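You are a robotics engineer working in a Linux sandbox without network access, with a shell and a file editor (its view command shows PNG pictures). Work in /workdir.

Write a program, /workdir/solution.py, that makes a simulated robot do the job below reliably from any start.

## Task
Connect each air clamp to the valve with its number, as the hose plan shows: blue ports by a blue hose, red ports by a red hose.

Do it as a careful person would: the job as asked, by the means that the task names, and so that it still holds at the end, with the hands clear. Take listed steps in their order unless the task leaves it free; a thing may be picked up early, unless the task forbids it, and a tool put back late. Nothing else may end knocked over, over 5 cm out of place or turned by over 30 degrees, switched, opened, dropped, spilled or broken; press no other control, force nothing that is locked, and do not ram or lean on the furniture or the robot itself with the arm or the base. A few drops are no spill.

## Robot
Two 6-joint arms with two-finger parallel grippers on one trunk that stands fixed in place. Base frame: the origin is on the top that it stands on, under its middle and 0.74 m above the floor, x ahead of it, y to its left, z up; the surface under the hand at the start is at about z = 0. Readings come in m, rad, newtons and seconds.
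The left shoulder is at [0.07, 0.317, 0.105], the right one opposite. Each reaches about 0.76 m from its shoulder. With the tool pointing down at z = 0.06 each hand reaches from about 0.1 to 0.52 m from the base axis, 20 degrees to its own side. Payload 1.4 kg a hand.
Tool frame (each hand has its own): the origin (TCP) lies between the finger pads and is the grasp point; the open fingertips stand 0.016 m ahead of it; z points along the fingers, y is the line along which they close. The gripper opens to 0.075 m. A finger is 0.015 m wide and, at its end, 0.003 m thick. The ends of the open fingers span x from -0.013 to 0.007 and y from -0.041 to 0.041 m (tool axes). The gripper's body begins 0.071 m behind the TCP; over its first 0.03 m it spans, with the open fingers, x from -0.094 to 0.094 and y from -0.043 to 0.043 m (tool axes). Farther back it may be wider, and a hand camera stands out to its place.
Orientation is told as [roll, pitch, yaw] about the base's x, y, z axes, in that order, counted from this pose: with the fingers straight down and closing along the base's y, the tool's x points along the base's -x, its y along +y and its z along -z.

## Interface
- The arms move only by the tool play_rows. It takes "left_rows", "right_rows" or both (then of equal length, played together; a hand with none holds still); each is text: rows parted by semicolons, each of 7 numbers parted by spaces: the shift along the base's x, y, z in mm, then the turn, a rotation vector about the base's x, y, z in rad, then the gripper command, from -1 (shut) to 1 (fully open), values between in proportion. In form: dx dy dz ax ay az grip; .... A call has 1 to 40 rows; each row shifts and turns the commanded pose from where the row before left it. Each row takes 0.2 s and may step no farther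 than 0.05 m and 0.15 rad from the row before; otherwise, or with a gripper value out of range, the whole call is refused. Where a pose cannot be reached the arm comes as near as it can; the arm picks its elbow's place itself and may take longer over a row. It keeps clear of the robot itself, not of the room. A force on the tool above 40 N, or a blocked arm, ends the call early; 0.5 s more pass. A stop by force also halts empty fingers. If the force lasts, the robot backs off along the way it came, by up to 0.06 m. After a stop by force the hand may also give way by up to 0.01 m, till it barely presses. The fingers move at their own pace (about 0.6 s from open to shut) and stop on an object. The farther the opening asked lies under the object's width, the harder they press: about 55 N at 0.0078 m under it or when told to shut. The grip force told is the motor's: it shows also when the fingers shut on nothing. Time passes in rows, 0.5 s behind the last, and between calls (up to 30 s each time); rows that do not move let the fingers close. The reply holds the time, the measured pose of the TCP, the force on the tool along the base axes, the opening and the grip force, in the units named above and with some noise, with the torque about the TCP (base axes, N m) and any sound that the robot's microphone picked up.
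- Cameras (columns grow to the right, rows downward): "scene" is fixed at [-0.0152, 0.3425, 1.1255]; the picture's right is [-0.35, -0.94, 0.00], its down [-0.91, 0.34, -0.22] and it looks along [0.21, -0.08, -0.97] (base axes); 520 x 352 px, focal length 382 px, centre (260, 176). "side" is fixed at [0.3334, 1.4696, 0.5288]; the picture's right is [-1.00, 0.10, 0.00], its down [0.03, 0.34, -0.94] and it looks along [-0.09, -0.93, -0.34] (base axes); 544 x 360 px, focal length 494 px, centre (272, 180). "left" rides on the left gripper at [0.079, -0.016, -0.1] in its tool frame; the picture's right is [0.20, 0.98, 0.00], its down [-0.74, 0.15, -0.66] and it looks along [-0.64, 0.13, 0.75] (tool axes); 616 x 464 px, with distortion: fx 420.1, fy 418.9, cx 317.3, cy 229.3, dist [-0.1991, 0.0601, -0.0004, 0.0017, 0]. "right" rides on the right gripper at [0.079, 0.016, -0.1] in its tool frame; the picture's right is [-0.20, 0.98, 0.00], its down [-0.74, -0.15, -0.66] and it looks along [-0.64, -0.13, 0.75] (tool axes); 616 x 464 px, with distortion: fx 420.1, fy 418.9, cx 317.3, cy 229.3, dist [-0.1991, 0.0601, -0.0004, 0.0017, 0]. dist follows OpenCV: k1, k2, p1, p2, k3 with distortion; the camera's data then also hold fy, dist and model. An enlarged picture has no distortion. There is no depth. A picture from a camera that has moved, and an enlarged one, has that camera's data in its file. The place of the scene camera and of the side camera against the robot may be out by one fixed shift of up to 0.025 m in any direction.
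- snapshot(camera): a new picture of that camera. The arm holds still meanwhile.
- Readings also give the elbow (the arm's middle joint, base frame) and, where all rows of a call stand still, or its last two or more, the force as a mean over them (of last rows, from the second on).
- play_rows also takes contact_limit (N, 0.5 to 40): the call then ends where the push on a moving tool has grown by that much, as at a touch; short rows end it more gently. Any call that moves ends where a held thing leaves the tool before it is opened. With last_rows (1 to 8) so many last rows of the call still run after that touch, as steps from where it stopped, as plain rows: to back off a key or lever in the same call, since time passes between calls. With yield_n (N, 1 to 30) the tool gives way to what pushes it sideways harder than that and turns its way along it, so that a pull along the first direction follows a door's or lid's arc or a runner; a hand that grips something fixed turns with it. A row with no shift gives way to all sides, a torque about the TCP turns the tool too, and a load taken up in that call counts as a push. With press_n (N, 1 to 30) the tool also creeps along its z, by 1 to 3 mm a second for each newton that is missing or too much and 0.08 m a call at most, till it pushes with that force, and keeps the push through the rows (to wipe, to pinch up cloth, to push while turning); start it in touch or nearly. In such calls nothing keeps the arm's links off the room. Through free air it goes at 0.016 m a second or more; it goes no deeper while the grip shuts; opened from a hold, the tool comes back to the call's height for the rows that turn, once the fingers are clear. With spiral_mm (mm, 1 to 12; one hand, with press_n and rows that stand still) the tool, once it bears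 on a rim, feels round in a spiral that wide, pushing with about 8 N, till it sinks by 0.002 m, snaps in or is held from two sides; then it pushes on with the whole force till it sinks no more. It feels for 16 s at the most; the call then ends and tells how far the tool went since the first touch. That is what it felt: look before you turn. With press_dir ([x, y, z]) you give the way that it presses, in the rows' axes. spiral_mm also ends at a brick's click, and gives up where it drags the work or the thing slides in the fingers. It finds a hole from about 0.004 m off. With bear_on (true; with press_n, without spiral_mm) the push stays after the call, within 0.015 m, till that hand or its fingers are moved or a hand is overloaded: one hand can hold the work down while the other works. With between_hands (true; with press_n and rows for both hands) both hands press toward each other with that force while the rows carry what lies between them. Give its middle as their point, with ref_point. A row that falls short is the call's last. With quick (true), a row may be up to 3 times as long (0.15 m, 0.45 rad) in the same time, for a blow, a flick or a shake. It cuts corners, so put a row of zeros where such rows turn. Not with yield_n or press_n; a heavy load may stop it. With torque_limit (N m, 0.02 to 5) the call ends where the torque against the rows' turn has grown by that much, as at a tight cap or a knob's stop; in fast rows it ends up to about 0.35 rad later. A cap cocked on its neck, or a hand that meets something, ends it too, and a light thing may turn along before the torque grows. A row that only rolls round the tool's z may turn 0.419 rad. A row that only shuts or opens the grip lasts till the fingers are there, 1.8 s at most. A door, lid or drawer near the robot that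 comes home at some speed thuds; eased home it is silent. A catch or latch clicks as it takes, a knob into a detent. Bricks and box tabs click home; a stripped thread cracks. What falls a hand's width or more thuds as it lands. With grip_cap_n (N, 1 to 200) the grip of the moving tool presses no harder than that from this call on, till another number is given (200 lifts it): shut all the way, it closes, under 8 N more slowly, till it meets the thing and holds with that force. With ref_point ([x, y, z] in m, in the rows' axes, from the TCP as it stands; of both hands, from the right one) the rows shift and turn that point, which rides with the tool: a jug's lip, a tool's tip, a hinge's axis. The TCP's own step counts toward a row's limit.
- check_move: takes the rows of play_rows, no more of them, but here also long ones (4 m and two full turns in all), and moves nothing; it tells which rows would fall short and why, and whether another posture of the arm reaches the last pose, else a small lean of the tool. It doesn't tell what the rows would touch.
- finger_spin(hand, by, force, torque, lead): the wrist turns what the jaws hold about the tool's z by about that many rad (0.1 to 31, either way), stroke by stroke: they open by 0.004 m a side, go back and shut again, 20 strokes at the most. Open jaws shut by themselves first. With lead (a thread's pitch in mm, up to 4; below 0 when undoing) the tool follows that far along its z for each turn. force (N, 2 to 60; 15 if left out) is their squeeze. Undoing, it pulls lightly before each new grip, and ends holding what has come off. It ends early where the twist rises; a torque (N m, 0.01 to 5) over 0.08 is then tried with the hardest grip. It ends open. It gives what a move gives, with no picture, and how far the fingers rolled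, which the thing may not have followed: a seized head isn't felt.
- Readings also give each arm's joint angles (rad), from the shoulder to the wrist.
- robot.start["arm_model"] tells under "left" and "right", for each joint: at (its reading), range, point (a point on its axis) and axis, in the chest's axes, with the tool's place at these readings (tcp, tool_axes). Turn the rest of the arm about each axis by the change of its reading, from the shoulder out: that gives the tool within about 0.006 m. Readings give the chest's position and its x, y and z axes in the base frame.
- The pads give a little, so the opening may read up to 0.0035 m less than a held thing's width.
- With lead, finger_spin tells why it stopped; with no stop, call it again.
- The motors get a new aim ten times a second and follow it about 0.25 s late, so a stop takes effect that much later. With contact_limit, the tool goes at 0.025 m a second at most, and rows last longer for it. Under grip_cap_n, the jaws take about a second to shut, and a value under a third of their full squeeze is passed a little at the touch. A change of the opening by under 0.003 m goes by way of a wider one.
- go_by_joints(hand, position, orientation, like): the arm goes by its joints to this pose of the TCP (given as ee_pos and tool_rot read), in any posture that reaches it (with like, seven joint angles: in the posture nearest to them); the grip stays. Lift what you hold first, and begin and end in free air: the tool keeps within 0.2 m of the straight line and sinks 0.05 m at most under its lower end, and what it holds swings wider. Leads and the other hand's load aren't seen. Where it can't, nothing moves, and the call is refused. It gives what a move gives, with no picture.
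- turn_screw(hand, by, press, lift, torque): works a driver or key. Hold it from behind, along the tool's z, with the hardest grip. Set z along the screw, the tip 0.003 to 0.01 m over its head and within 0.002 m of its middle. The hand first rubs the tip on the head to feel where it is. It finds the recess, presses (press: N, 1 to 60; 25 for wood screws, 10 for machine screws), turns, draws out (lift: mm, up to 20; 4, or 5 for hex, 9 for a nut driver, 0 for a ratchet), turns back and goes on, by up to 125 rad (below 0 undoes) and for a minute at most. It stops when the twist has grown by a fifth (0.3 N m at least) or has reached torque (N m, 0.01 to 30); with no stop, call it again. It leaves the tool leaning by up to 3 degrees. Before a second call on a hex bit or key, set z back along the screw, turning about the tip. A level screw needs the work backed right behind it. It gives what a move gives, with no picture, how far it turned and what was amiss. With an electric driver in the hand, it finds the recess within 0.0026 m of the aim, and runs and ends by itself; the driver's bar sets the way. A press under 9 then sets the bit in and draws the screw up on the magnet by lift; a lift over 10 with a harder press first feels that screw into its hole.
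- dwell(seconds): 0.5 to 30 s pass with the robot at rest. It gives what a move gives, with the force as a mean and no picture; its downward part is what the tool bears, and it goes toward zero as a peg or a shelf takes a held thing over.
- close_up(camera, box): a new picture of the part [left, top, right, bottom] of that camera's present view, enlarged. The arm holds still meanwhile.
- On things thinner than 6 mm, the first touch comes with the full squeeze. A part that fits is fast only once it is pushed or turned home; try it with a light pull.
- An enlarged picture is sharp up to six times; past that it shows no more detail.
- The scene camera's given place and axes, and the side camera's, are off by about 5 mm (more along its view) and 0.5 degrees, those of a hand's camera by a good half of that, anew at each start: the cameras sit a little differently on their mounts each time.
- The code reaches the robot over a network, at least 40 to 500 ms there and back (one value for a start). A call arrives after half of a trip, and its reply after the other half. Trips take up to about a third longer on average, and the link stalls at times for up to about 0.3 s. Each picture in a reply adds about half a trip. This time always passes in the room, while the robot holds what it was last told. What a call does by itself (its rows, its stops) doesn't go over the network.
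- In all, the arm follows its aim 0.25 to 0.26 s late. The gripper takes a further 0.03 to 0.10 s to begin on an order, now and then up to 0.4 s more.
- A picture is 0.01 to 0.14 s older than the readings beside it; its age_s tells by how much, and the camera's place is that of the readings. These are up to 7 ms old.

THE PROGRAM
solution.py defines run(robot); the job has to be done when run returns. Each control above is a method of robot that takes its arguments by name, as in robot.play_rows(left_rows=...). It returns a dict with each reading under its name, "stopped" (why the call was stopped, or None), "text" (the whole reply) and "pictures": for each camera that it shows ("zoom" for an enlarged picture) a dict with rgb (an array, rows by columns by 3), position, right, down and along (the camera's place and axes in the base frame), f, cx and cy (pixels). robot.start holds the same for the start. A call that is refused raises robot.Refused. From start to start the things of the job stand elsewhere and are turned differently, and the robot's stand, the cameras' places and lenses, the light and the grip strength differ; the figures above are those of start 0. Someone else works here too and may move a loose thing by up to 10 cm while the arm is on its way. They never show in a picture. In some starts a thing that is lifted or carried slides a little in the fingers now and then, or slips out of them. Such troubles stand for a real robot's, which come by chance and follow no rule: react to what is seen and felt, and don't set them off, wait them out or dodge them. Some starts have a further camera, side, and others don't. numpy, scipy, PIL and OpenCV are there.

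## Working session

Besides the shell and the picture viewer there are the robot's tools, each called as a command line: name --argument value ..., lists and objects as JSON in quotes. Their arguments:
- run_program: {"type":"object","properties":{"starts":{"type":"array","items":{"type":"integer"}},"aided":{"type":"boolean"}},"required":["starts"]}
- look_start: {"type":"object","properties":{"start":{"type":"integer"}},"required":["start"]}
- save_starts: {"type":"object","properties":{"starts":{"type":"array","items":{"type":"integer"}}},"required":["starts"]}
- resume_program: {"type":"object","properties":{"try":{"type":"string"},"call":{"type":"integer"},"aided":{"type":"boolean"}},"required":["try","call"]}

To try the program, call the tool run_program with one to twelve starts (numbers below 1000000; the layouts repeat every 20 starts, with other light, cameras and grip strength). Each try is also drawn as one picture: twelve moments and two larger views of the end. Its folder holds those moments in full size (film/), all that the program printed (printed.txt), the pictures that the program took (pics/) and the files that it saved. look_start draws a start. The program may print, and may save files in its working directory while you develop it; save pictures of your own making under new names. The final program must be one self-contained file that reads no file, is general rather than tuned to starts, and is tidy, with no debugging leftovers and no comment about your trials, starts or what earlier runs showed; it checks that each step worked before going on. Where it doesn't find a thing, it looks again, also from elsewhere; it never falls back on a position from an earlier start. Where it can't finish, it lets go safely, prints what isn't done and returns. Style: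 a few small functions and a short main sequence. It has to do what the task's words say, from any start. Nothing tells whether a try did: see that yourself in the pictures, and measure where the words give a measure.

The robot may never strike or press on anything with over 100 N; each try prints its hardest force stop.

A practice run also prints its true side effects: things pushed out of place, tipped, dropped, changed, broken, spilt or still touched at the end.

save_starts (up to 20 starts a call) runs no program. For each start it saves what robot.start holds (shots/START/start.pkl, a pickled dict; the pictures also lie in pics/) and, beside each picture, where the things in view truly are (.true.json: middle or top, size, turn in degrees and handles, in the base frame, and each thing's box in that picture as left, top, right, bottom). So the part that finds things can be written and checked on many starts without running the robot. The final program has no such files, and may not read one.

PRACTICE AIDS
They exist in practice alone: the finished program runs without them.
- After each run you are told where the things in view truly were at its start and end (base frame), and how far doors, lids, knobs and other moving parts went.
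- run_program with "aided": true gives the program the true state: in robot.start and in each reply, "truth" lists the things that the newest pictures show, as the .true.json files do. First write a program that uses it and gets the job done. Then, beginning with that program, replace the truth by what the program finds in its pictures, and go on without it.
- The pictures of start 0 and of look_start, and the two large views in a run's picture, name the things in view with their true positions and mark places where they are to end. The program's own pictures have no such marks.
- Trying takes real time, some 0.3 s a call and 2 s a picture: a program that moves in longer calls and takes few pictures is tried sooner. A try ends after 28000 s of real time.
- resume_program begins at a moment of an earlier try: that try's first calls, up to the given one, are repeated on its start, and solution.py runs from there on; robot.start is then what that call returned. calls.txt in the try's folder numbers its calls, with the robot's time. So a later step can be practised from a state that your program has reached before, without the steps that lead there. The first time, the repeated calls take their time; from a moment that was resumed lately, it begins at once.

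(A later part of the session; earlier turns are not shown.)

```bash
cd /workdir && ls && wc -l src/* && cat src/a_core.py
```

```text
__pycache__
ba.py
ba2.py
ba3.py
build.sh
cal.py
cal2.py
dev.py
kin.py
last.sh
lg.sh
lib.py
limit.txt
mont.py
pf.py
pics
piv.py
prog.py
runs
sag.py
sag2.py
shots
solution.py
src
src_old1
st1.py
st2.py
st3.py
st4.py
st5.py
start0
t1.py
t10.py
t11.py
t12.py
t13.py
t14.py
t2.py
t3.py
t4.py
t5.py
t6.py
t7.py
t8.py
t9.py
tmp
  320 src/a_core.py
  110 src/b_calib.py
  108 src/c_plugs.py
  245 src/d_steps.py
   48 src/z_main.py
  831 total
"""Connects the four air clamps to their valves, with the left arm and its hand camera.

A plug is picked up lying down, turned upright between the fingers against the wall of a clamp,
and pushed into its port till it clicks. Places are in the fixture's frame: the origin is on the
table under its middle, x points to the valves. Lengths are in metres, angles in radians.
"""
from collections import namedtuple
from itertools import combinations

import cv2
import numpy as np
from scipy import ndimage
from scipy.optimize import least_squares
from scipy.spatial.transform import Rotation
import dev  #D

X, Y, UP = np.eye(3)
DEG = np.pi / 180

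# The fixture: its ports, the outer walls of the clamps, and its solids (x range, |y| range, top).
TOP, CLAMP_WALL, VALVE_WALL = 0.044, 0.179, 0.12
PORTS = {}
for n, (clamp_x, clamp_side) in enumerate([(0.01, 1), (-0.09, 1), (-0.09, -1), (0.01, -1)], 1):
    for tone, valve_x, clamp_y in (("blue", 0.111, 0.127), ("red", 0.144, 0.16)):
        PORTS["valve", n, tone] = np.array([valve_x, (2.5 - n) * 0.064, TOP])
        PORTS["clamp", n, tone] = np.array([clamp_x, clamp_side * clamp_y, TOP])
SOLIDS = [(-0.15, 0.17, 0, 0.19, 0.012), (-0.135, 0.055, 0, 0.065, 0.032), (0.074, 0.158, 0, VALVE_WALL, TOP),
          (-0.019, 0.034, 0.073, CLAMP_WALL, TOP), (-0.119, -0.065, 0.073, CLAMP_WALL, TOP),
          (0.012, 0.028, 0.04, 0.097, 0.062), (-0.088, -0.072, 0.04, 0.097, 0.062)]

# A plug: half the length and the radius of its sleeve, its nut, and its tip from the sleeve's middle.
SLEEVE, SLEEVE_R, NUT, NUT_R, TIP, DEPTH = 0.01, 0.0066, 0.007, 0.0075, 0.03, 0.0125

# The hand, in tool axes: the middle of the pads, the open fingertips, and points on its hull.
PAD, CORNERS = np.array([0, 0, 0.01]), np.array([(x, y, 0.0157) for x in (-0.008, 0.007) for y in (-0.012, 0.012)])
STIFFNESS = np.array([200, 250, 250, 15, 15, 15])
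FINGERTIPS = np.array([[0.007, -0.0392, 0.0157], [0.007, 0.0392, 0.0157]])
HULL = np.array([np.linspace((x0, y * w0 + off, z0), (x1, y * w1 + off, z1), 5) for y in (-1, 0, 1) for x0, w0, z0, x1, w1, z1, off in [
    (-0.018, 0.014, 0, -0.094, 0.043, -0.05, 0), (0.007, 0.013, -0.005, 0.012, 0.036, -0.055, 0),
    (0.02, 0.043, -0.071, 0.035, 0.035, -0.19, 0), (-0.09, 0.043, -0.08, -0.04, 0.035, -0.19, 0),
    (0.04, 0.004, -0.12, 0.094, 0.011, -0.097, -0.016), (0.094, 0.011, -0.097, 0.11, 0.011, -0.11, -0.016)]]).reshape(-1, 3)

# The hoses in the order of work, and places on one side of the fixture from which to look for their plugs.
HOSES = [(n, colour) for n in (1, 2, 4, 3) for colour in ("red", "blue")]
LOOKOUTS = np.array([(0.11, 0.27), (0, 0.27), (-0.12, 0.24), (-0.22, 0.17), (0.1, 0.1), (-0.06, 0.1), (0.2, 0.34), (0.05, 0.42), (-0.15, 0.38)])

WISH = {("clamp", 1): 55, ("clamp", 2): 30, ("valve", 1): 45, ("valve", 2): 10}
WISH.update({(kind, 5 - n): wish for (kind, n), wish in WISH.items()})
LEVEL = {"clamp": 0.15, "valve": 0.2}
PAINT, BRASS = False, True
Plug = namedtuple("Plug", "colour centre axis")


class Failed(Exception):
    """A step did not work."""


def unit(v):
    return v / np.linalg.norm(v, axis=-1, keepdims=True)


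def dot(a, b):
    return (a * b).sum(-1)


def wrap(angle):
    return (angle + np.pi) % (2 * np.pi) - np.pi


def azimuth(v):
    return np.arctan2(v[..., 1], v[..., 0])


def turn(axis, angle=1.0):
    return Rotation.from_rotvec(np.asarray(angle)[..., None] * axis).as_matrix()


def attitude(heading, lean=0.0, tilt=0.0):
    """Tool axes with the camera's side toward heading, the fingers leaning that way and tilted across it."""
    heading, lean, tilt = np.broadcast_arrays(heading, lean, tilt)
    return turn(UP, heading - np.pi) @ turn(X, tilt) @ turn(Y, lean) @ np.diag([-1.0, 1, -1])


def height(points, margin=0.0):
    """How high the fixture and the hose plan behind it stand at these places."""
    x, y = points[..., 0], np.abs(points[..., 1])
    top = np.clip(1.3 * (x + margin - 0.18), 0, 0.23) * (y < 0.215 + margin)
    for x0, x1, y0, y1, z in SOLIDS:
        top = np.maximum(top, z * ((x > x0 - margin) & (x < x1 + margin) & (y > y0 - margin) & (y < y1 + margin)))
    return top


def clearance(p, R, filled=()):
    """The least height of the hand's hull over the fixture and the plugs that stand in these ports."""
    hull = p[..., None, :] + HULL @ np.swapaxes(R, -1, -2)
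    top = height(hull, 0.008)
    for key in filled:
        top = np.maximum(top, 0.09 * (np.linalg.norm((hull - PORTS[key])[..., :2], axis=-1) < 0.014))
    return (hull[..., 2] - top).min(-1)


def reading(reply):
    return np.array(reply["left_ee_pos"]), Rotation.from_euler("xyz", reply["left_tool_rot"]).as_matrix() * [-1, 1, -1]


class Chain:
    """Closed-form kinematics of the left arm, in the base frame."""

    def __init__(self, start):
        model, chest = start["arm_model"]["left"], np.array(start["chest position"])
        self.at, self.range, point, axis = (np.delete(model[k], 2, 0) for k in ("at", "range", "point", "axis"))
        self.point, self.axis = P, A = point + chest, unit(axis)
        self.tcp, self.R = model["tcp"] + chest, Rotation.from_matrix(np.transpose(model["tool_axes"])).as_matrix()
        wrist = P[4] + A[4] * dot(P[5] - P[4], A[4])
        self.wrist = (wrist - self.tcp) @ self.R
        self.link = dot(P[3] - wrist, A[4]), dot(P[3] - wrist, np.cross(A[4], A[3]))
        self.lengths = np.linalg.norm(P[2] - P[1]), np.linalg.norm(P[3] - P[2])
        self.zero = np.zeros(6)
        self.zero = self.at - self.joints(self.tcp, self.R)[0]

    def joints(self, p, R):
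        """Joint angles for tool poses, and how far these keep from the ends of the arm's range."""
        wrist, x, z = p + R @ self.wrist, R[..., 0], R[..., 2]
        out = unit((wrist - self.point[0]) * [1, 1, 0])
        side = np.cross(UP, out)
        yaw_axis = unit(np.cross(z, side))
        forearm_end = wrist + self.link[0] * yaw_axis + self.link[1] * np.cross(yaw_axis, side)
        r = dot(forearm_end - self.point[0], out) - np.linalg.norm((self.point[1] - self.point[0])[:2])
        h, (a, b) = forearm_end[..., 2] - self.point[1, 2], self.lengths
        stretch = (r * r + h * h - a * a - b * b) / (2 * a * b)
        elbow = np.arccos(stretch.clip(-1, 1))
        upper = np.arctan2(r, h) - np.arctan2(b * np.sin(elbow), a + b * np.cos(elbow))
        q = self.zero + np.stack([azimuth(out) * self.axis[0, 2], upper, elbow,
                                  np.arctan2(-yaw_axis[..., 2], dot(yaw_axis, out)) - upper - elbow,
                                  np.arcsin(dot(z, side).clip(-1, 1)),
                                  np.arctan2(dot(np.cross(z, yaw_axis), x), -dot(yaw_axis, x))], -1)
        return q, np.minimum(np.minimum(q - self.range[:, 0], self.range[:, 1] - q).min(-1), 0.98 - stretch)

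    def pose(self, q):
        p, R = self.tcp, self.R
        for i in range(5, -1, -1):
            T = turn(self.axis[i], q[..., i] - self.at[i])
            p, R = self.point[i] + (T @ (p - self.point[i])[..., None])[..., 0], T @ R
        return p, R


class View:
    """A picture of the hand camera, with the camera's place and axes."""

    def __init__(self, picture, eye, axes):
        self.picture, self.rgb, self.eye, self.axes = picture, picture["rgb"], eye, axes
        self.focal = np.array([picture["f"], picture.get("fy", picture["f"])])
        self.centre = np.array([picture["cx"], picture["cy"]])

    def project(self, points):
        local = (points - self.eye) @ self.axes
        xy = (local[..., :2] / np.maximum(local[..., 2:], 1e-3)).clip(-2, 2)
        k1, k2, p1, p2 = self.picture.get("dist", np.zeros(4))[:4]
        r2, shear = dot(xy, xy)[..., None], np.array([p2, p1])
        return (xy * (1 + k1 * r2 + k2 * r2 * r2 + 2 * dot(xy, shear)[..., None]) + r2 * shear) * self.focal + self.centre

    def colours(self, pixels):
        return cv2.remap(self.rgb, pixels.astype(np.float32), None, cv2.INTER_LINEAR)

    def patch(self, middle, half, step, across=X, down=Y):
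        """The picture laid on a square in space: its colours and the places that they belong to."""
        s = np.arange(-half, half + step / 2, step)
        places = middle + s[None, :, None] * across + s[:, None, None] * down
        return self.colours(self.project(places)), places

    def along_ray(self, point, z):
        """The place at height z that is seen in line with point."""
        return self.eye + (point - self.eye) * (z - self.eye[2]) / (point[2] - self.eye[2])


class Arm:
    """The left arm. Its errors are six joint offsets, its camera's turn and shift, and the fixture's place and turn."""

    def __init__(self, robot):
        self.robot, self.chain, self.errors, self.gain = robot, Chain(robot.start), np.zeros(16), np.ones(3, np.float32)
        self.rings, self.tips, self.opening, self.held, self.filled, self.loose = [], None, 0.075, None, set(), []
        self.heard = set()
        p, R = reading(robot.start)
        self.camera = camera = robot.start["pictures"]["left"]
        self.mount = (camera["position"] - p) @ R, R.T @ np.stack([camera[k] for k in ("right", "down", "along")], 1)
        self.note(robot.start)

    def note(self, reply):
        self.q, self.width = self.chain.joints(*reading(reply))[0], reply["left_gripper_width"]
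        self.heard |= {sound for sound in ("snap", "pop") for line in reply["text"].split("\n") if "heard" in line and sound in line}
        return reply

    def pose(self, q=None, errors=None):
        """The tool's true place and axes."""
        q, errors = self.q if q is None else q, self.errors if errors is None else errors
        (p, R), T = self.chain.pose(q + errors[:6]), turn(UP, errors[15])
        return (p - errors[12:15]) @ T, T.T @ R

    def joints(self, p, R):
        T = turn(UP, self.errors[15])
        q, margin = self.chain.joints(p @ T.T + self.errors[12:15], T @ R)
        return q - self.errors[:6], margin

    @property
    def shoulder(self):
        return (self.chain.point[0] - self.errors[12:15]) @ turn(UP, self.errors[15])

    def lens(self, errors=None):
        """The camera's true place and axes on the tool."""
        errors = self.errors if errors is None else errors
        return self.mount[0] + errors[9:12], turn(errors[6:9]) @ self.mount[1]

    def view(self, picture, q=None, errors=None):
        (p, R), (eye, axes) = self.pose(q, errors), self.lens(errors)
        return View(picture, p + R @ eye, R @ axes)

    def look(self, points=None):
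        """A new picture, enlarged round the points if there are any."""
        if points is None:
            reply = self.robot.snapshot(camera="left")
        else:
            size, pixels = np.array(self.camera["rgb"].shape[1::-1]), self.view(self.camera).project(points)
            half = size / 2 * np.clip((np.ptp(pixels, axis=0) / size).max(), 1 / 4, 1)
            middle = np.clip((pixels.max(0) + pixels.min(0)) / 2, half, size - half)
            reply = self.robot.close_up(camera="left", box=[int(v) for v in (*(middle - half), *(middle + half))])
        picture = reply["pictures"]["left" if points is None else "zoom"]
        dev.seen(self, reply)  #D
        return self.view(dict(picture, rgb=cv2.GaussianBlur(picture["rgb"] * self.gain, (0, 0), 0.8 if points is not None else 0.4)))

    def play(self, rows, **options):
        grip = self.opening / 0.0375 - 1
        text = ";".join(" ".join(f"{v:.4f}" for v in (*row, grip)) for row in rows)
        reply = self.note(self.robot.play_rows(left_rows=text, **options))
        dev.played(self, rows, options, reply)  #D
        if self.held and self.width < NUT_R:
            self.held = None
            raise Failed("the plug slipped out of the fingers")
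        return reply

    def grip(self, opening, **options):
        self.opening, self.held = opening, None if opening else self.held
        return self.play(np.zeros((1, 6)), **options)

    def follow(self, stops, step=0.04, **options):
        """Goes by the joints through these postures."""
        path = [self.q]
        for q in stops:
            p, R = self.chain.pose(np.linspace(path[-1], q, 21))
            effort = max(np.linalg.norm(np.diff(p, axis=0), axis=1).max() / step,
                         Rotation.from_matrix(R[1:] @ R[:-1].transpose(0, 2, 1)).magnitude().max() / 0.14)
            path += list(np.linspace(path[-1], q, int(20 * effort) + 2)[1:])
        p, R = self.chain.pose(np.array(path))
        rows = np.c_[np.diff(p, axis=0) * 1000, Rotation.from_matrix(R[1:] @ R[:-1].transpose(0, 2, 1)).as_rotvec()]
        for first in range(0, len(rows), 40):
            reply = self.play(rows[first:first + 40], **options)
            if reply["stopped"]:
                break
        return reply

    def move(self, p, R, **options):
        return self.follow([self.joints(p, R)[0]], **options)

    def shift(self, by, **options):
        p, R = self.pose()
        return self.move(p + by, R, **options)

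    def touch_down(self, p, R):
        """Lowers the tool to a little under the pose, till it bears on something near it."""
        for limit in (6, 9, 12):
            if not self.move(p - 0.008 * UP, R, contact_limit=limit)["stopped"] or self.pose()[0][2] < p[2] + 0.004:
                break

    def push(self, p, R, force, step=0.003):
        """Aims past the pose by as much as the soft joints give way under this force."""
        place, axes = self.pose(self.q + 1e-4 * np.eye(7, 6, -1))
        pads = place + axes @ PAD
        aim, before = self.joints(p, R)[0] + (pads[1:] - pads[0]) @ force / 1e-4 / STIFFNESS, self.aim
        self.aim = aim
        return self.follow([self.q + aim - before], step=step)

    def raised(self, p, R, level):
        """The posture over this pose at the given level, with the fingers leaning as little more as the arm needs."""
        rise, lean = (v.ravel() for v in np.meshgrid(np.linspace(max(level - p[2], 0), 0, 6), np.arange(0, 50, 5) * DEG))
        side = np.cross(UP, unit((p - self.shoulder) * [1, 1, 0]))
        q, margin = self.joints(p + rise[:, None] * UP, turn(side, -lean) @ R)
        return q[np.argmin(lean - 20 * rise + 100 * np.maximum(0.05 - margin, 0))]

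    def settle(self, p, R):
        """Goes to the pose, again and again while the soft joints leave the tool short of it."""
        for _ in range(4):
            self.move(p, R, step=0.01)
            if np.linalg.norm(self.pose()[0] - p) < 0.0012:
                break

    def travel(self, p, R, level=0.19):
        """Goes up to the level, across, and down to the pose."""
        stops = [self.raised(*self.pose(), level), self.raised(p, R, level), self.joints(p, R)[0]]
        if self.follow(stops)["stopped"]:
            raise Failed("the arm was stopped on its way")

    def choose(self, p, R, cost, room=0.005):
        """The cheapest of these poses that the arm can take with room round the hand, or None."""
        q, margin = self.joints(p, R)
        aloof = np.linalg.norm((p + R @ self.mount[0] - self.shoulder)[:, :2], axis=1) > 0.11
        cost = np.where((margin > 0.05) & aloof & (clearance(p, R, self.filled) > room), cost + 0.02 / np.maximum(margin, 0.05), np.inf)
        return (p[cost.argmin()], R[cost.argmin()]) if cost.min() < np.inf else None

    def look_at(self, place, distance=0.3, heading=None, lean=None):
        """Brings the camera over the place, looking as steeply as it can unless an attitude is wanted."""
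        headings, leans, tilts = DEG * np.mgrid[0:360:15, -30:41:10, -30:31:15].reshape(3, -1)
        R, (eye, axes) = attitude(headings, leans, tilts), self.lens()
        ray = R @ axes @ unit(np.array([0, -0.2, 1]))
        p = place - distance * ray - R @ eye
        cost = 3 * ray[:, 2] + 0.1 * np.abs(self.joints(p, R)[0] - self.q).max(1) + 100 * np.maximum(0.12 - p[:, 2], 0)
        if heading is not None:
            cost += 5 * (np.abs(wrap(headings - heading)) + np.abs(leans - lean) + np.abs(tilts))
        pose = self.choose(p, R, cost, 0.04)
        if pose:
            self.travel(*pose)
        return self.look()
```

```bash
cd /workdir && cat src/d_steps.py src/z_main.py && cat dev.py build.sh lg.sh
```

```text
def ball(centre, radius):
    return centre + radius * np.r_[np.eye(3), -np.eye(3)]


def apart(a, b):
    return np.linalg.norm(a.centre - b.centre)


def side_of(key):
    return np.sign(2.5 - key[1])


def swivel(held):
    """The angle of a held plug against the fingers: positive with its tip on the camera's side."""
    return np.arctan2(held.axis[0], held.axis[2])


def loose_plugs(arm, view, middle, half, colour):
    """The plugs of this colour in the picture that stand in no port."""
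    plugs = []
    for plug in spot_plugs(view, middle, half, colour):
        seated = [PORTS[key] + 0.016 * UP for key in arm.filled if key[2] == colour]
        if all(np.linalg.norm(view.along_ray(plug.centre, place[2]) - place) > 0.012 for place in seated):
            ray = np.array([view.along_ray(plug.centre, z) for z in np.arange(0.07, 0.006, -0.001)])
            plugs.append(plug._replace(centre=ray[np.argmax(ray[:, 2] < height(ray) + NUT_R + 0.0005)]))
    return plugs


def survey(arm, key, first):
    """Looks over a port's side of the table from one place after another. Gives the plugs of its colour seen so far."""
    side, arm.loose = side_of(key), []
    for middle in sorted(np.c_[LOOKOUTS * [1, side], np.zeros(len(LOOKOUTS))], key=lambda place: np.linalg.norm(place - first)):
        view = arm.look_at(middle, 0.35)
        dev.save("survey", view.rgb)  #D
        for plug in loose_plugs(arm, view, middle, 0.25, "blue") + loose_plugs(arm, view, middle, 0.25, "red"):
            if side * plug.centre[1] > -0.1 * (height(plug.centre) > 0) and all(apart(plug, other) > 0.012 + 0.01 * (plug.colour == other.colour) for other in arm.loose):
                arm.loose.append(plug)
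        dev.log("survey", " ".join("%s(%.0f,%.0f,%.0f)%.0f" % (p.colour[0], *(p.centre * 1000), np.degrees(azimuth(p.axis))) for p in arm.loose))  #D
        yield [plug for plug in arm.loose if plug.colour == key[2]]


def find_plugs(arm, key, spares):
    """The loose plugs of the hose for this port. The side's other hose of that colour is kept in spares for the nearer clamp."""
    kind, n, colour = key
    row = side_of(key) * 0.25 * Y
    spare = spares.setdefault((side_of(key), colour), row + np.outer([-0.04, 0], X) + {"blue": -0.2, "red": 0.18}[colour] * X)
    if n in (2, 3):
        first = spare.mean(0) if kind == "clamp" else row - 0.07 * X
        return next((plugs for plugs in survey(arm, key, first) if plugs), [])

    def mismatch(pair):
        a, b = pair
        return abs(apart(a, b) - 0.04) + 0.02 * np.linalg.norm(a.axis - b.axis) + 0.1 * np.linalg.norm(a.centre + b.centre - spare.sum(0))
    for plugs in survey(arm, key, row + 0.4 * spare.mean(0) * X):
        if len(plugs) >= (4 if kind == "clamp" else 3):
            pair = min(combinations(plugs, 2), key=mismatch)
            spare[:] = [plug.centre for plug in pair]
            return [plug for plug in plugs if all(plug is not other for other in pair)]
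    return [plug for plug in plugs if np.linalg.norm(spare - plug.centre, axis=1).min() > 0.13]


def seat(down):
    """Where a lying plug comes to sit between fingers that touch the ground, which lies this way in tool axes."""
    return UP * (((down @ CORNERS.T).max(-1) - NUT_R) / down[..., 2])[..., None]


def grasp_pose(arm, plug):
    """A pose that takes the plug by its sleeve, leaning toward its tip as far as the hand can."""
    angle, roll, way = np.array(np.meshgrid(np.arange(45, 136, 5) * DEG, np.arange(-40, 41, 5) * DEG, [1, -1])).reshape(3, -1, 1)
    under = turn(plug.axis, roll[:, 0]) @ unit(plug.axis * plug.axis[2] - UP)
    x, z = np.sin(angle) * way * plug.axis - np.cos(angle) * under, np.cos(angle) * way * plug.axis + np.sin(angle) * under
    R = np.stack([x, np.cross(z, x), z], -1)
    cost = (np.abs(angle - (70 - 10 * way) * DEG) + 3 * np.abs(roll) - 0.7 * way)[:, 0] - 0.1 * R[:, :, 0] @ arm.pose()[1][:, 0]
    return arm.choose(plug.centre - (R @ seat(-R[:, 2])[..., None])[..., 0], R, cost)


def measure_lying(arm, plug):
    """Looks closely at a plug that lies in view."""
    view = arm.look(ball(plug.centre, 0.05))
    near = loose_plugs(arm, view, plug.centre, 0.045, plug.colour)
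    dev.dump("lying", (view.picture, view.eye, view.axes, plug, dev.S["truth"], arm.errors))  #D
    if not near:
        dev.save("gone", view.rgb)  #D
        raise Failed("the plug is not where it was")
    guess = min(near, key=lambda other: apart(other, plug))
    guesses = [guess._replace(axis=unit(guess.axis + slope * UP)) for slope in (0, -0.5, 0.5)]
    plug, support = fit_plug(view, guesses, plug_outline, lambda c, a: np.c_[(c - guess.centre) / [0.01, 0.01, 0.002], a[:, 2] / 0.1])
    dev.log("lying", plug.centre * 1000, plug.axis, support, dev.truth(arm, plug))  #D
    return plug


def measure_held(arm, points=np.zeros((0, 3))):
    """Measures how the plug sits between the fingers. The picture also shows the points."""
    (p, R), (eye, axes), held = arm.pose(), arm.lens(), arm.held
    view, ray = arm.look(np.r_[ball(p + R @ (held.centre + 0.005 * X), 0.03), points]), unit(held.centre - eye)
    dev.dump("held", (view.picture, *arm.lens(), held, dev.S["truth"], arm.errors, arm.pose()))  #D
    guesses = [held._replace(axis=turn(Y, change * DEG) @ held.axis) for change in (0, -20, 20)]
    seen, support = fit_plug(View(view.picture, eye, axes), guesses, held_outline, lambda c, a: np.c_[
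        (c - held.centre * [1, 0, 1]) / [0.005, 0.001, 0.005], (c - held.centre) @ ray / 0.0004, a[:, 1] / 0.02])
    dev.log("held", seen.centre * 1000, "phi %.0f was %.0f" % (np.degrees(swivel(seen)), np.degrees(swivel(held))), "support", support, dev.truth(arm, seen, True))  #D
    if support > 0.25:
        arm.held = seen._replace(axis=held.axis if abs(swivel(seen) - swivel(held)) < 5 * DEG else seen.axis)
    return view


def pick(arm, plug):
    """Takes a lying plug by its sleeve and lifts it."""
    arm.opening, looks = 0.04, 0
    while True:
        pose, (here, axes) = grasp_pose(arm, plug), arm.pose()
        if not pose or looks > 3:
            raise Failed("the plug is out of reach")
        p, R = pose
        near = np.linalg.norm(here - p) < 0.07 and Rotation.from_matrix(R @ axes.T).magnitude() < 15 * DEG
        if near and looks:
            break
        arm.travel(p + 0.035 * UP, R, level=0 if near else 0.19)
        plug, looks = measure_lying(arm, plug), looks + 1
    arm.opening = 0.021
    arm.settle(p + 0.015 * UP, R)
    arm.touch_down(p, R)
    dev.log("touch", (arm.pose()[0] - p) * 1000, arm.pose()[0][2] * 1000)  #D
    arm.grip(0)
    if not 0.011 < arm.width < 0.0165:
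        raise Failed("the fingers did not close on the plug")
    arm.held = Plug(plug.colour, seat(-R[2]), plug.axis @ R)
    arm.shift(0.04 * UP, step=0.02)
    measure_held(arm)


def lay_down(arm, key):
    """Lays the held plug on a free spot beside the fixture, pointing a way from which it can be picked up well."""
    held, (here, axes), side = arm.held, arm.pose(), side_of(key)
    x, y, way = np.mgrid[-0.2:0.09:0.04, 0.22:0.35:0.04, 0:2 * np.pi:15 * DEG].reshape(3, -1)
    spots, ways = np.c_[x, side * y, np.full(len(x), NUT_R)], turn(UP, way) @ X
    cost = 8 * np.linalg.norm(spots - here, axis=1) + np.abs(wrap(way - azimuth(axes @ held.axis)))
    for change in (-20, 0, 20):
        R = attitude(way + change * DEG, 25 * DEG)
        p = spots - R @ seat(-R[0, 2])
        cost += 1.5 * ((arm.joints(p, R)[1] < 0.05) | (clearance(p, R, arm.filled) < 0.005))
    for other in arm.loose:
        cost += sum(40 * np.maximum(0.04 - np.linalg.norm(spots - back * ways - other.centre, axis=1), 0) for back in (0, 0.04, 0.08))
    if key[0] == "valve":
        away = spots - PORTS["clamp", key[1], key[2]]
        cost += 50 * np.maximum(np.linalg.norm(away, axis=1) - 0.26, 0) + 0.5 * np.abs(wrap(way - azimuth(away)))
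    phi = swivel(held)
    leans = np.clip(np.sign(phi) * np.pi / 2 - phi, -45 * DEG, 30 * DEG) + np.array([[0], [-15 * DEG], [-30 * DEG]])
    R = attitude(way + np.pi * (phi < 0), leans).reshape(-1, 3, 3)
    pose = arm.choose(np.tile(spots, (3, 1)) - R @ held.centre, R, (cost + [[0], [0.5], [1]]).ravel())
    if not pose:
        raise Failed("there is no room to lay the plug down")
    p, R = pose
    arm.travel(p + 0.02 * UP, R, level=0.07 if abs(here[1]) > 0.21 else 0.18)
    arm.touch_down(p, R)
    arm.grip(0.03)
    arm.shift(0.04 * UP)
    dev.log("laid", (p + R @ held.centre) * 1000, np.degrees(azimuth(R @ held.axis)))  #D
    return Plug(held.colour, p + R @ held.centre, R @ held.axis)


def port_attitude(arm, key, shunned):
    """The hand's attitude at a port: leaning so that the held plug stands as upright as there is room for."""
    held = arm.held
    headings, leans = DEG * np.mgrid[0:360:5, 20:61:2.5].reshape(2, -1)
    R, tilts = attitude(headings, -leans), swivel(held) - leans
    p = PORTS[key] + (TIP - DEPTH) * UP - R @ held.centre
    wish = np.pi + side_of(key) * WISH[key[:2]] * DEG
    cost = 4 * np.abs(tilts - 5 * DEG) + 100 * (tilts > 27 * DEG) + 0.7 * np.abs(wrap(headings - wish))
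    cost += sum(2 * np.exp(-(wrap(headings - heading) / 0.4) ** 2) for heading in shunned)
    pose = arm.choose(p, R, np.where(arm.joints(p + 0.03 * UP - 0.05 * R[:, :, 2], R)[1] > 0, cost, np.inf), 0.008)
    if not pose or (pose[1] @ held.axis)[2] > -np.cos(28 * DEG):
        raise Failed("the port is out of reach with the plug held like this")
    return pose[1]


def straighten(arm, R, lean):
    """With the plug's tip in the port and the grip eased, moves the hand along lean till the plug stands upright."""
    ahead, force = unit(lean), 3
    goal = arm.pose()[0] + 0.038 * lean - 0.001 * ahead
    arm.push(arm.pose()[0], R, -4 * UP)
    arm.grip(0, grip_cap_n=8)
    for _ in range(10):
        before = arm.pose()[0]
        step = min((goal - before) @ ahead, 0.004)
        if step < 0.001 or before[2] < goal[2] - 0.012:
            break
        arm.push(before + step * ahead, R, force * ahead - 4 * UP)
        force = min(force + np.clip(500 * (step - (arm.pose()[0] - before) @ ahead), -2, 2), 10)
    arm.push(arm.pose()[0], R, -4 * UP)
    arm.grip(0, grip_cap_n=200)


def press_in(arm, port, R):
    """Sets the plug's tip into the port, stands the plug upright and pushes it home. Tells whether it clicked."""
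    held = arm.held
    axis = R @ held.axis
    p, lean = port - R @ held.centre - TIP * axis, axis * [1, 1, 0]

    def depth():
        return port[2] + TIP - (arm.pose()[0] + R @ held.centre)[2]
    arm.settle(p - 0.006 * axis, R)
    arm.aim, arm.heard = arm.q, arm.heard - {"snap"}
    arm.push(p + 0.002 * axis, R, 0 * axis)
    arm.push(arm.pose()[0], R, 6 * axis)
    dev.log("caught", (arm.pose()[0] - p) * 1000, "depth", depth() * 1000, "tilt", np.degrees(np.linalg.norm(lean)))  #D
    if np.linalg.norm(lean) > 0.13:
        straighten(arm, R, lean)
    place = arm.pose()[0]
    for force in (10, 17, 23, 28):
        place[2] = arm.pose()[0][2]
        stopped = arm.push(place, R, -force * UP, step=0.005)["stopped"]
        dev.log("press", force, "depth", depth() * 1000, arm.heard, dev.true_plug(arm, port))  #D
        if stopped or "snap" in arm.heard or depth() < 0.0075:
            break
    if not stopped:
        place[2] = max(arm.pose()[0][2], (port + (TIP - DEPTH) * UP - R @ held.centre)[2])
        arm.push(place, R, np.zeros(3), step=0.02)
    return "snap" in arm.heard


def insert(arm, key):
    """Brings the held plug to its port, pushes it in till it clicks, and lets go."""
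    shunned, R = [], None
    for attempt, ahead in enumerate((0.001, 0.001, -0.002, 0.004, -0.004, 0.001)):
        before, R = R, port_attitude(arm, key, shunned)
        p = PORTS[key] + 0.014 * UP - R @ (arm.held.centre + TIP * arm.held.axis)
        if before is None or abs(wrap(azimuth(R[:, 0]) - azimuth(before[:, 0]))) > 0.3:
            arm.travel(p - 0.04 * R[:, 2], R, level=LEVEL[key[0]])
        arm.settle(p, R)
        port, sight = fit_ring(measure_held(arm, ball(PORTS[key], 0.02)), key)
        dev.log("ring", key, "h%.0f b%.0f" % (np.degrees(azimuth(R[:, 0])), np.degrees(np.arcsin(R[2, 0]))), (port - PORTS[key]) * 1000, sight)  #D
        if sight < 0.4 and len(shunned) < 2:
            shunned.append(azimuth(R[:, 0]))
        elif press_in(arm, (port if sight > 0.25 else PORTS[key]) + ahead * unit(R[:, 0] * [1, 1, 0]), R):
            arm.filled.add(key)
            arm.grip(0.026)
            arm.shift(-0.06 * R[:, 2], step=0.02)
            return
        else:
            dev.log("MISSED")  #D
            arm.shift(0.02 * UP, step=0.01)
            measure_held(arm)
    raise Failed("the plug did not click in")


def connect(arm, key, spares):
    """Fetches a plug of the right hose and pushes it into this port."""
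    arm.grip(0.075)
    plugs = find_plugs(arm, key, spares)
    if not plugs:
        raise Failed("its plug was not found")
    plug = min(plugs, key=lambda plug: np.linalg.norm(plug.centre - PORTS[key]))
    for _ in range(4):
        arm.loose = [other for other in arm.loose if other is not plug]
        pick(arm, plug)
        if 0 < swivel(arm.held) < 73 * DEG:
            return insert(arm, key)
        plug = lay_down(arm, key)
    raise Failed("its plug does not lie well")


def let_go(arm, key):
    """Frees the hand after a failed step."""
    try:
        if arm.held:
            lay_down(arm, key)
    except Failed:
        pass
    arm.grip(0.03)
    arm.shift(0.04 * UP)


def run(robot):
    arm, spares = dev.resume(robot, Arm, calibrate)
    for key in [(kind, n, colour) for n, colour in HOSES for kind in ("clamp", "valve")]:
        for _ in range(3):
            if key not in arm.filled:
                dev.checkpoint(arm, spares, key)  #D
                try:
                    connect(arm, key, spares)
                except Failed as reason:
                    dev.log("FAILED", key, reason)  #D
                    dev.side(arm, True)  #D
                    let_go(arm, key)
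        arm.look_at(np.array([0.1, 0.1, 0.05]), 0.35) if key[0] == "valve" else 0  #D
        dev.side(arm, True)  #D
        if key not in arm.filled or len(arm.filled) >= dev.LIMIT:
            break
    print("stopped at", key, len(arm.filled))
    arm.look_at(np.array([0, 0.05, 0.05]), 0.35)
    dev.side(arm, True)  #D
"""development logging"""
import numpy as np, cv2, pickle, os, time
np.set_printoptions(suppress=True,linewidth=200,precision=2)
S=dict(calls=0,t=0,truth=[],n=0)
def fmt(a):
    if isinstance(a,np.ndarray): return np.array2string(a,precision=2 if np.abs(a).max()<10 else 1,separator=' ')
    if isinstance(a,float): return '%.2f'%a
    return str(a)
def log(*a):
    with open('log.txt','a') as f: f.write('%4d %6.1f '%(S['calls'],S['t'])+' '.join(fmt(x) for x in a)+'\n')
def seen(arm,reply):
    S['calls']+=1; S['t']=reply.get('time',S['t'])
    if 'left_ee_pos' in reply: arm.note(reply)
    S['truth']=reply.get('truth',[])
def played(arm,rows,options,r):
    S['calls']+=1; S['t']=r['time']; p,R=arm.pose()
    extra=[l for l in r['text'].split('\n') if not l.startswith(('time','left_','right_','chest','left joints'))]
    hd=np.degrees(np.arctan2(-R[0,1],R[1,1])); hd=(180+hd)%360
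    log('   .',len(rows),'p',p*1000,'h%.0f b%.0f'%(hd,np.degrees(np.arcsin(R[2,0]))),'F',r['left_force'],'w%.1f g%.0f'%(arm.width*1000,r['left_grip_force']),options or '',r['stopped'] or '',' | '.join(extra))
def save(name,im):
    os.makedirs('dbg',exist_ok=True); cv2.imwrite('dbg/%04d_%s.jpg'%(S['calls'],name),np.clip(im,0,255).astype(np.uint8)[:,:,::-1])
def dump(name,obj):
    os.makedirs('dbg',exist_ok=True); pickle.dump(obj,open('dbg/%04d_%s.pkl'%(S['calls'],name),'wb'))
def state(arm):
    pickle.dump({k:v for k,v in arm.__dict__.items() if k!='robot'},open('state.pkl','wb'))
def drawfit(view,c,A,outline,support,name='fit'):
    im=np.clip(view.rgb*1.3,0,255).astype(np.uint8).copy()
    for p in view.project(c+outline((view.eye-c)@A)[0]@A.T): cv2.circle(im,tuple(int(v) for v in p.round()),1,(0,255,0),-1)
    for p in S.get('edges',[]) if S.get('offline') else []: cv2.circle(im,tuple(int(v) for v in p.round()),2,(255,0,255),-1)
    cv2.putText(im,'%d s%.2f'%(S['calls'],support),(5,im.shape[0]-8),0,0.7,(255,255,0),2)
    S['im']=im
    if not S.get('offline'): save(name,im)
def truth(arm,plug,held=False):
    T=[t for t in S['truth'] if 'plug' in t['name']]
    if not T: return ''
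    c,a=plug.centre,plug.axis
    if held: p,R=arm.pose(); c,a=p+R@c,R@a
    e=arm.errors; k=np.array([[np.cos(e[15]),-np.sin(e[15]),0],[np.sin(e[15]),np.cos(e[15]),0],[0,0,1]]); w=k@c+e[12:15]
    t=min(T,key=lambda t:np.linalg.norm(t['centre']-w))
    return 'TRUE %s yaw %s tilt %s | true-mine %s mine %s'%(t['centre'],t.get('yaw'),t.get('tilt'),fmt((t['centre']-w-0.0065*(k@a))*1000),'%.0f/%.0f'%(np.degrees(np.arctan2(a[1],a[0])+e[15])-90,np.degrees(np.arccos(-a[2]))))
def side(arm,wide=False):
    cams=S['cams']
    for name in (('side','scene') if wide else ('side',)):
        if name not in cams: continue
        c=cams[name]; X=(np.array([0,0,0.05]) if wide else arm.pose()[0])+arm.errors[12:15]; d=X-c['position']; z=d@c['along']
        u=np.array([d@c['right']/z*c['f']+c['cx'],d@c['down']/z*c['f']+c['cy']]); h=c['f']*(0.24 if wide else 0.06)/z; H,W=c['rgb'].shape[:2]
        box=[max(0,u[0]-1.5*h),max(0,u[1]-h),min(W,u[0]+1.5*h),min(H,u[1]+h)]
        try: r=arm.robot.close_up(camera=name,box=[int(b) for b in box])
        except Exception as e: continue
        S['calls']+=1; save(name+('W' if wide else ''),r['pictures']['zoom']['rgb'])
LIMIT=int(open('/workdir/limit.txt').read())
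def checkpoint(arm,spares,key):
    log('=====',key); os.makedirs('ck',exist_ok=True)
    pickle.dump(({k:v for k,v in arm.__dict__.items() if k!='robot'},spares,{k:S[k] for k in('calls','t','cams')}),open('ck/%04d.pkl'%S['calls'],'wb'))
def resume(robot,Arm,calibrate):
    S['aided']='truth' in robot.start
    if robot.start['time']>1:
        d,spares,s=pickle.load(open('/workdir/'+open('/workdir/resume.txt').read().strip(),'rb')); arm=Arm.__new__(Arm); arm.__dict__.update(d); arm.robot=robot; S.update(s)
        return arm,spares
    S['cams']=robot.start['pictures']; arm=Arm(robot); calibrate(arm)
    return arm,{}
def true_plug(arm,near):
    """true sleeve centre (fixture frame), tilt; aided only"""
    if not S.get('aided'): return None
    r=arm.robot.snapshot(camera='left'); seen(arm,r); e=arm.errors; K=np.array([[np.cos(e[15]),-np.sin(e[15]),0],[np.sin(e[15]),np.cos(e[15]),0],[0,0,1]])
    T=[t for t in r['truth'] if 'plug' in t['name']]
    if not T: return None
    t=min(T,key=lambda t:np.linalg.norm(t['centre']-(K@near+e[12:15])))
    return K.T@(t['centre']-e[12:15]),t['tilt']
#!/bin/bash
# build.sh [final]
cd /workdir
cat src/*.py > prog.py
if [ "$1" = final ]; then grep -v '#D$' prog.py > solution.py
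else (echo "import sys; sys.path.insert(0,'/workdir')"; echo "from ${1:-prog} import run") > solution.py; fi
python3 -c "import prog"
#!/bin/bash
# lg.sh run : non-move log lines
grep -v '^ *[0-9]* *[0-9.]*    \. ' /workdir/runs/$1/log.txt | grep -v ' errors ' | cut -c1-${2:-200}
```

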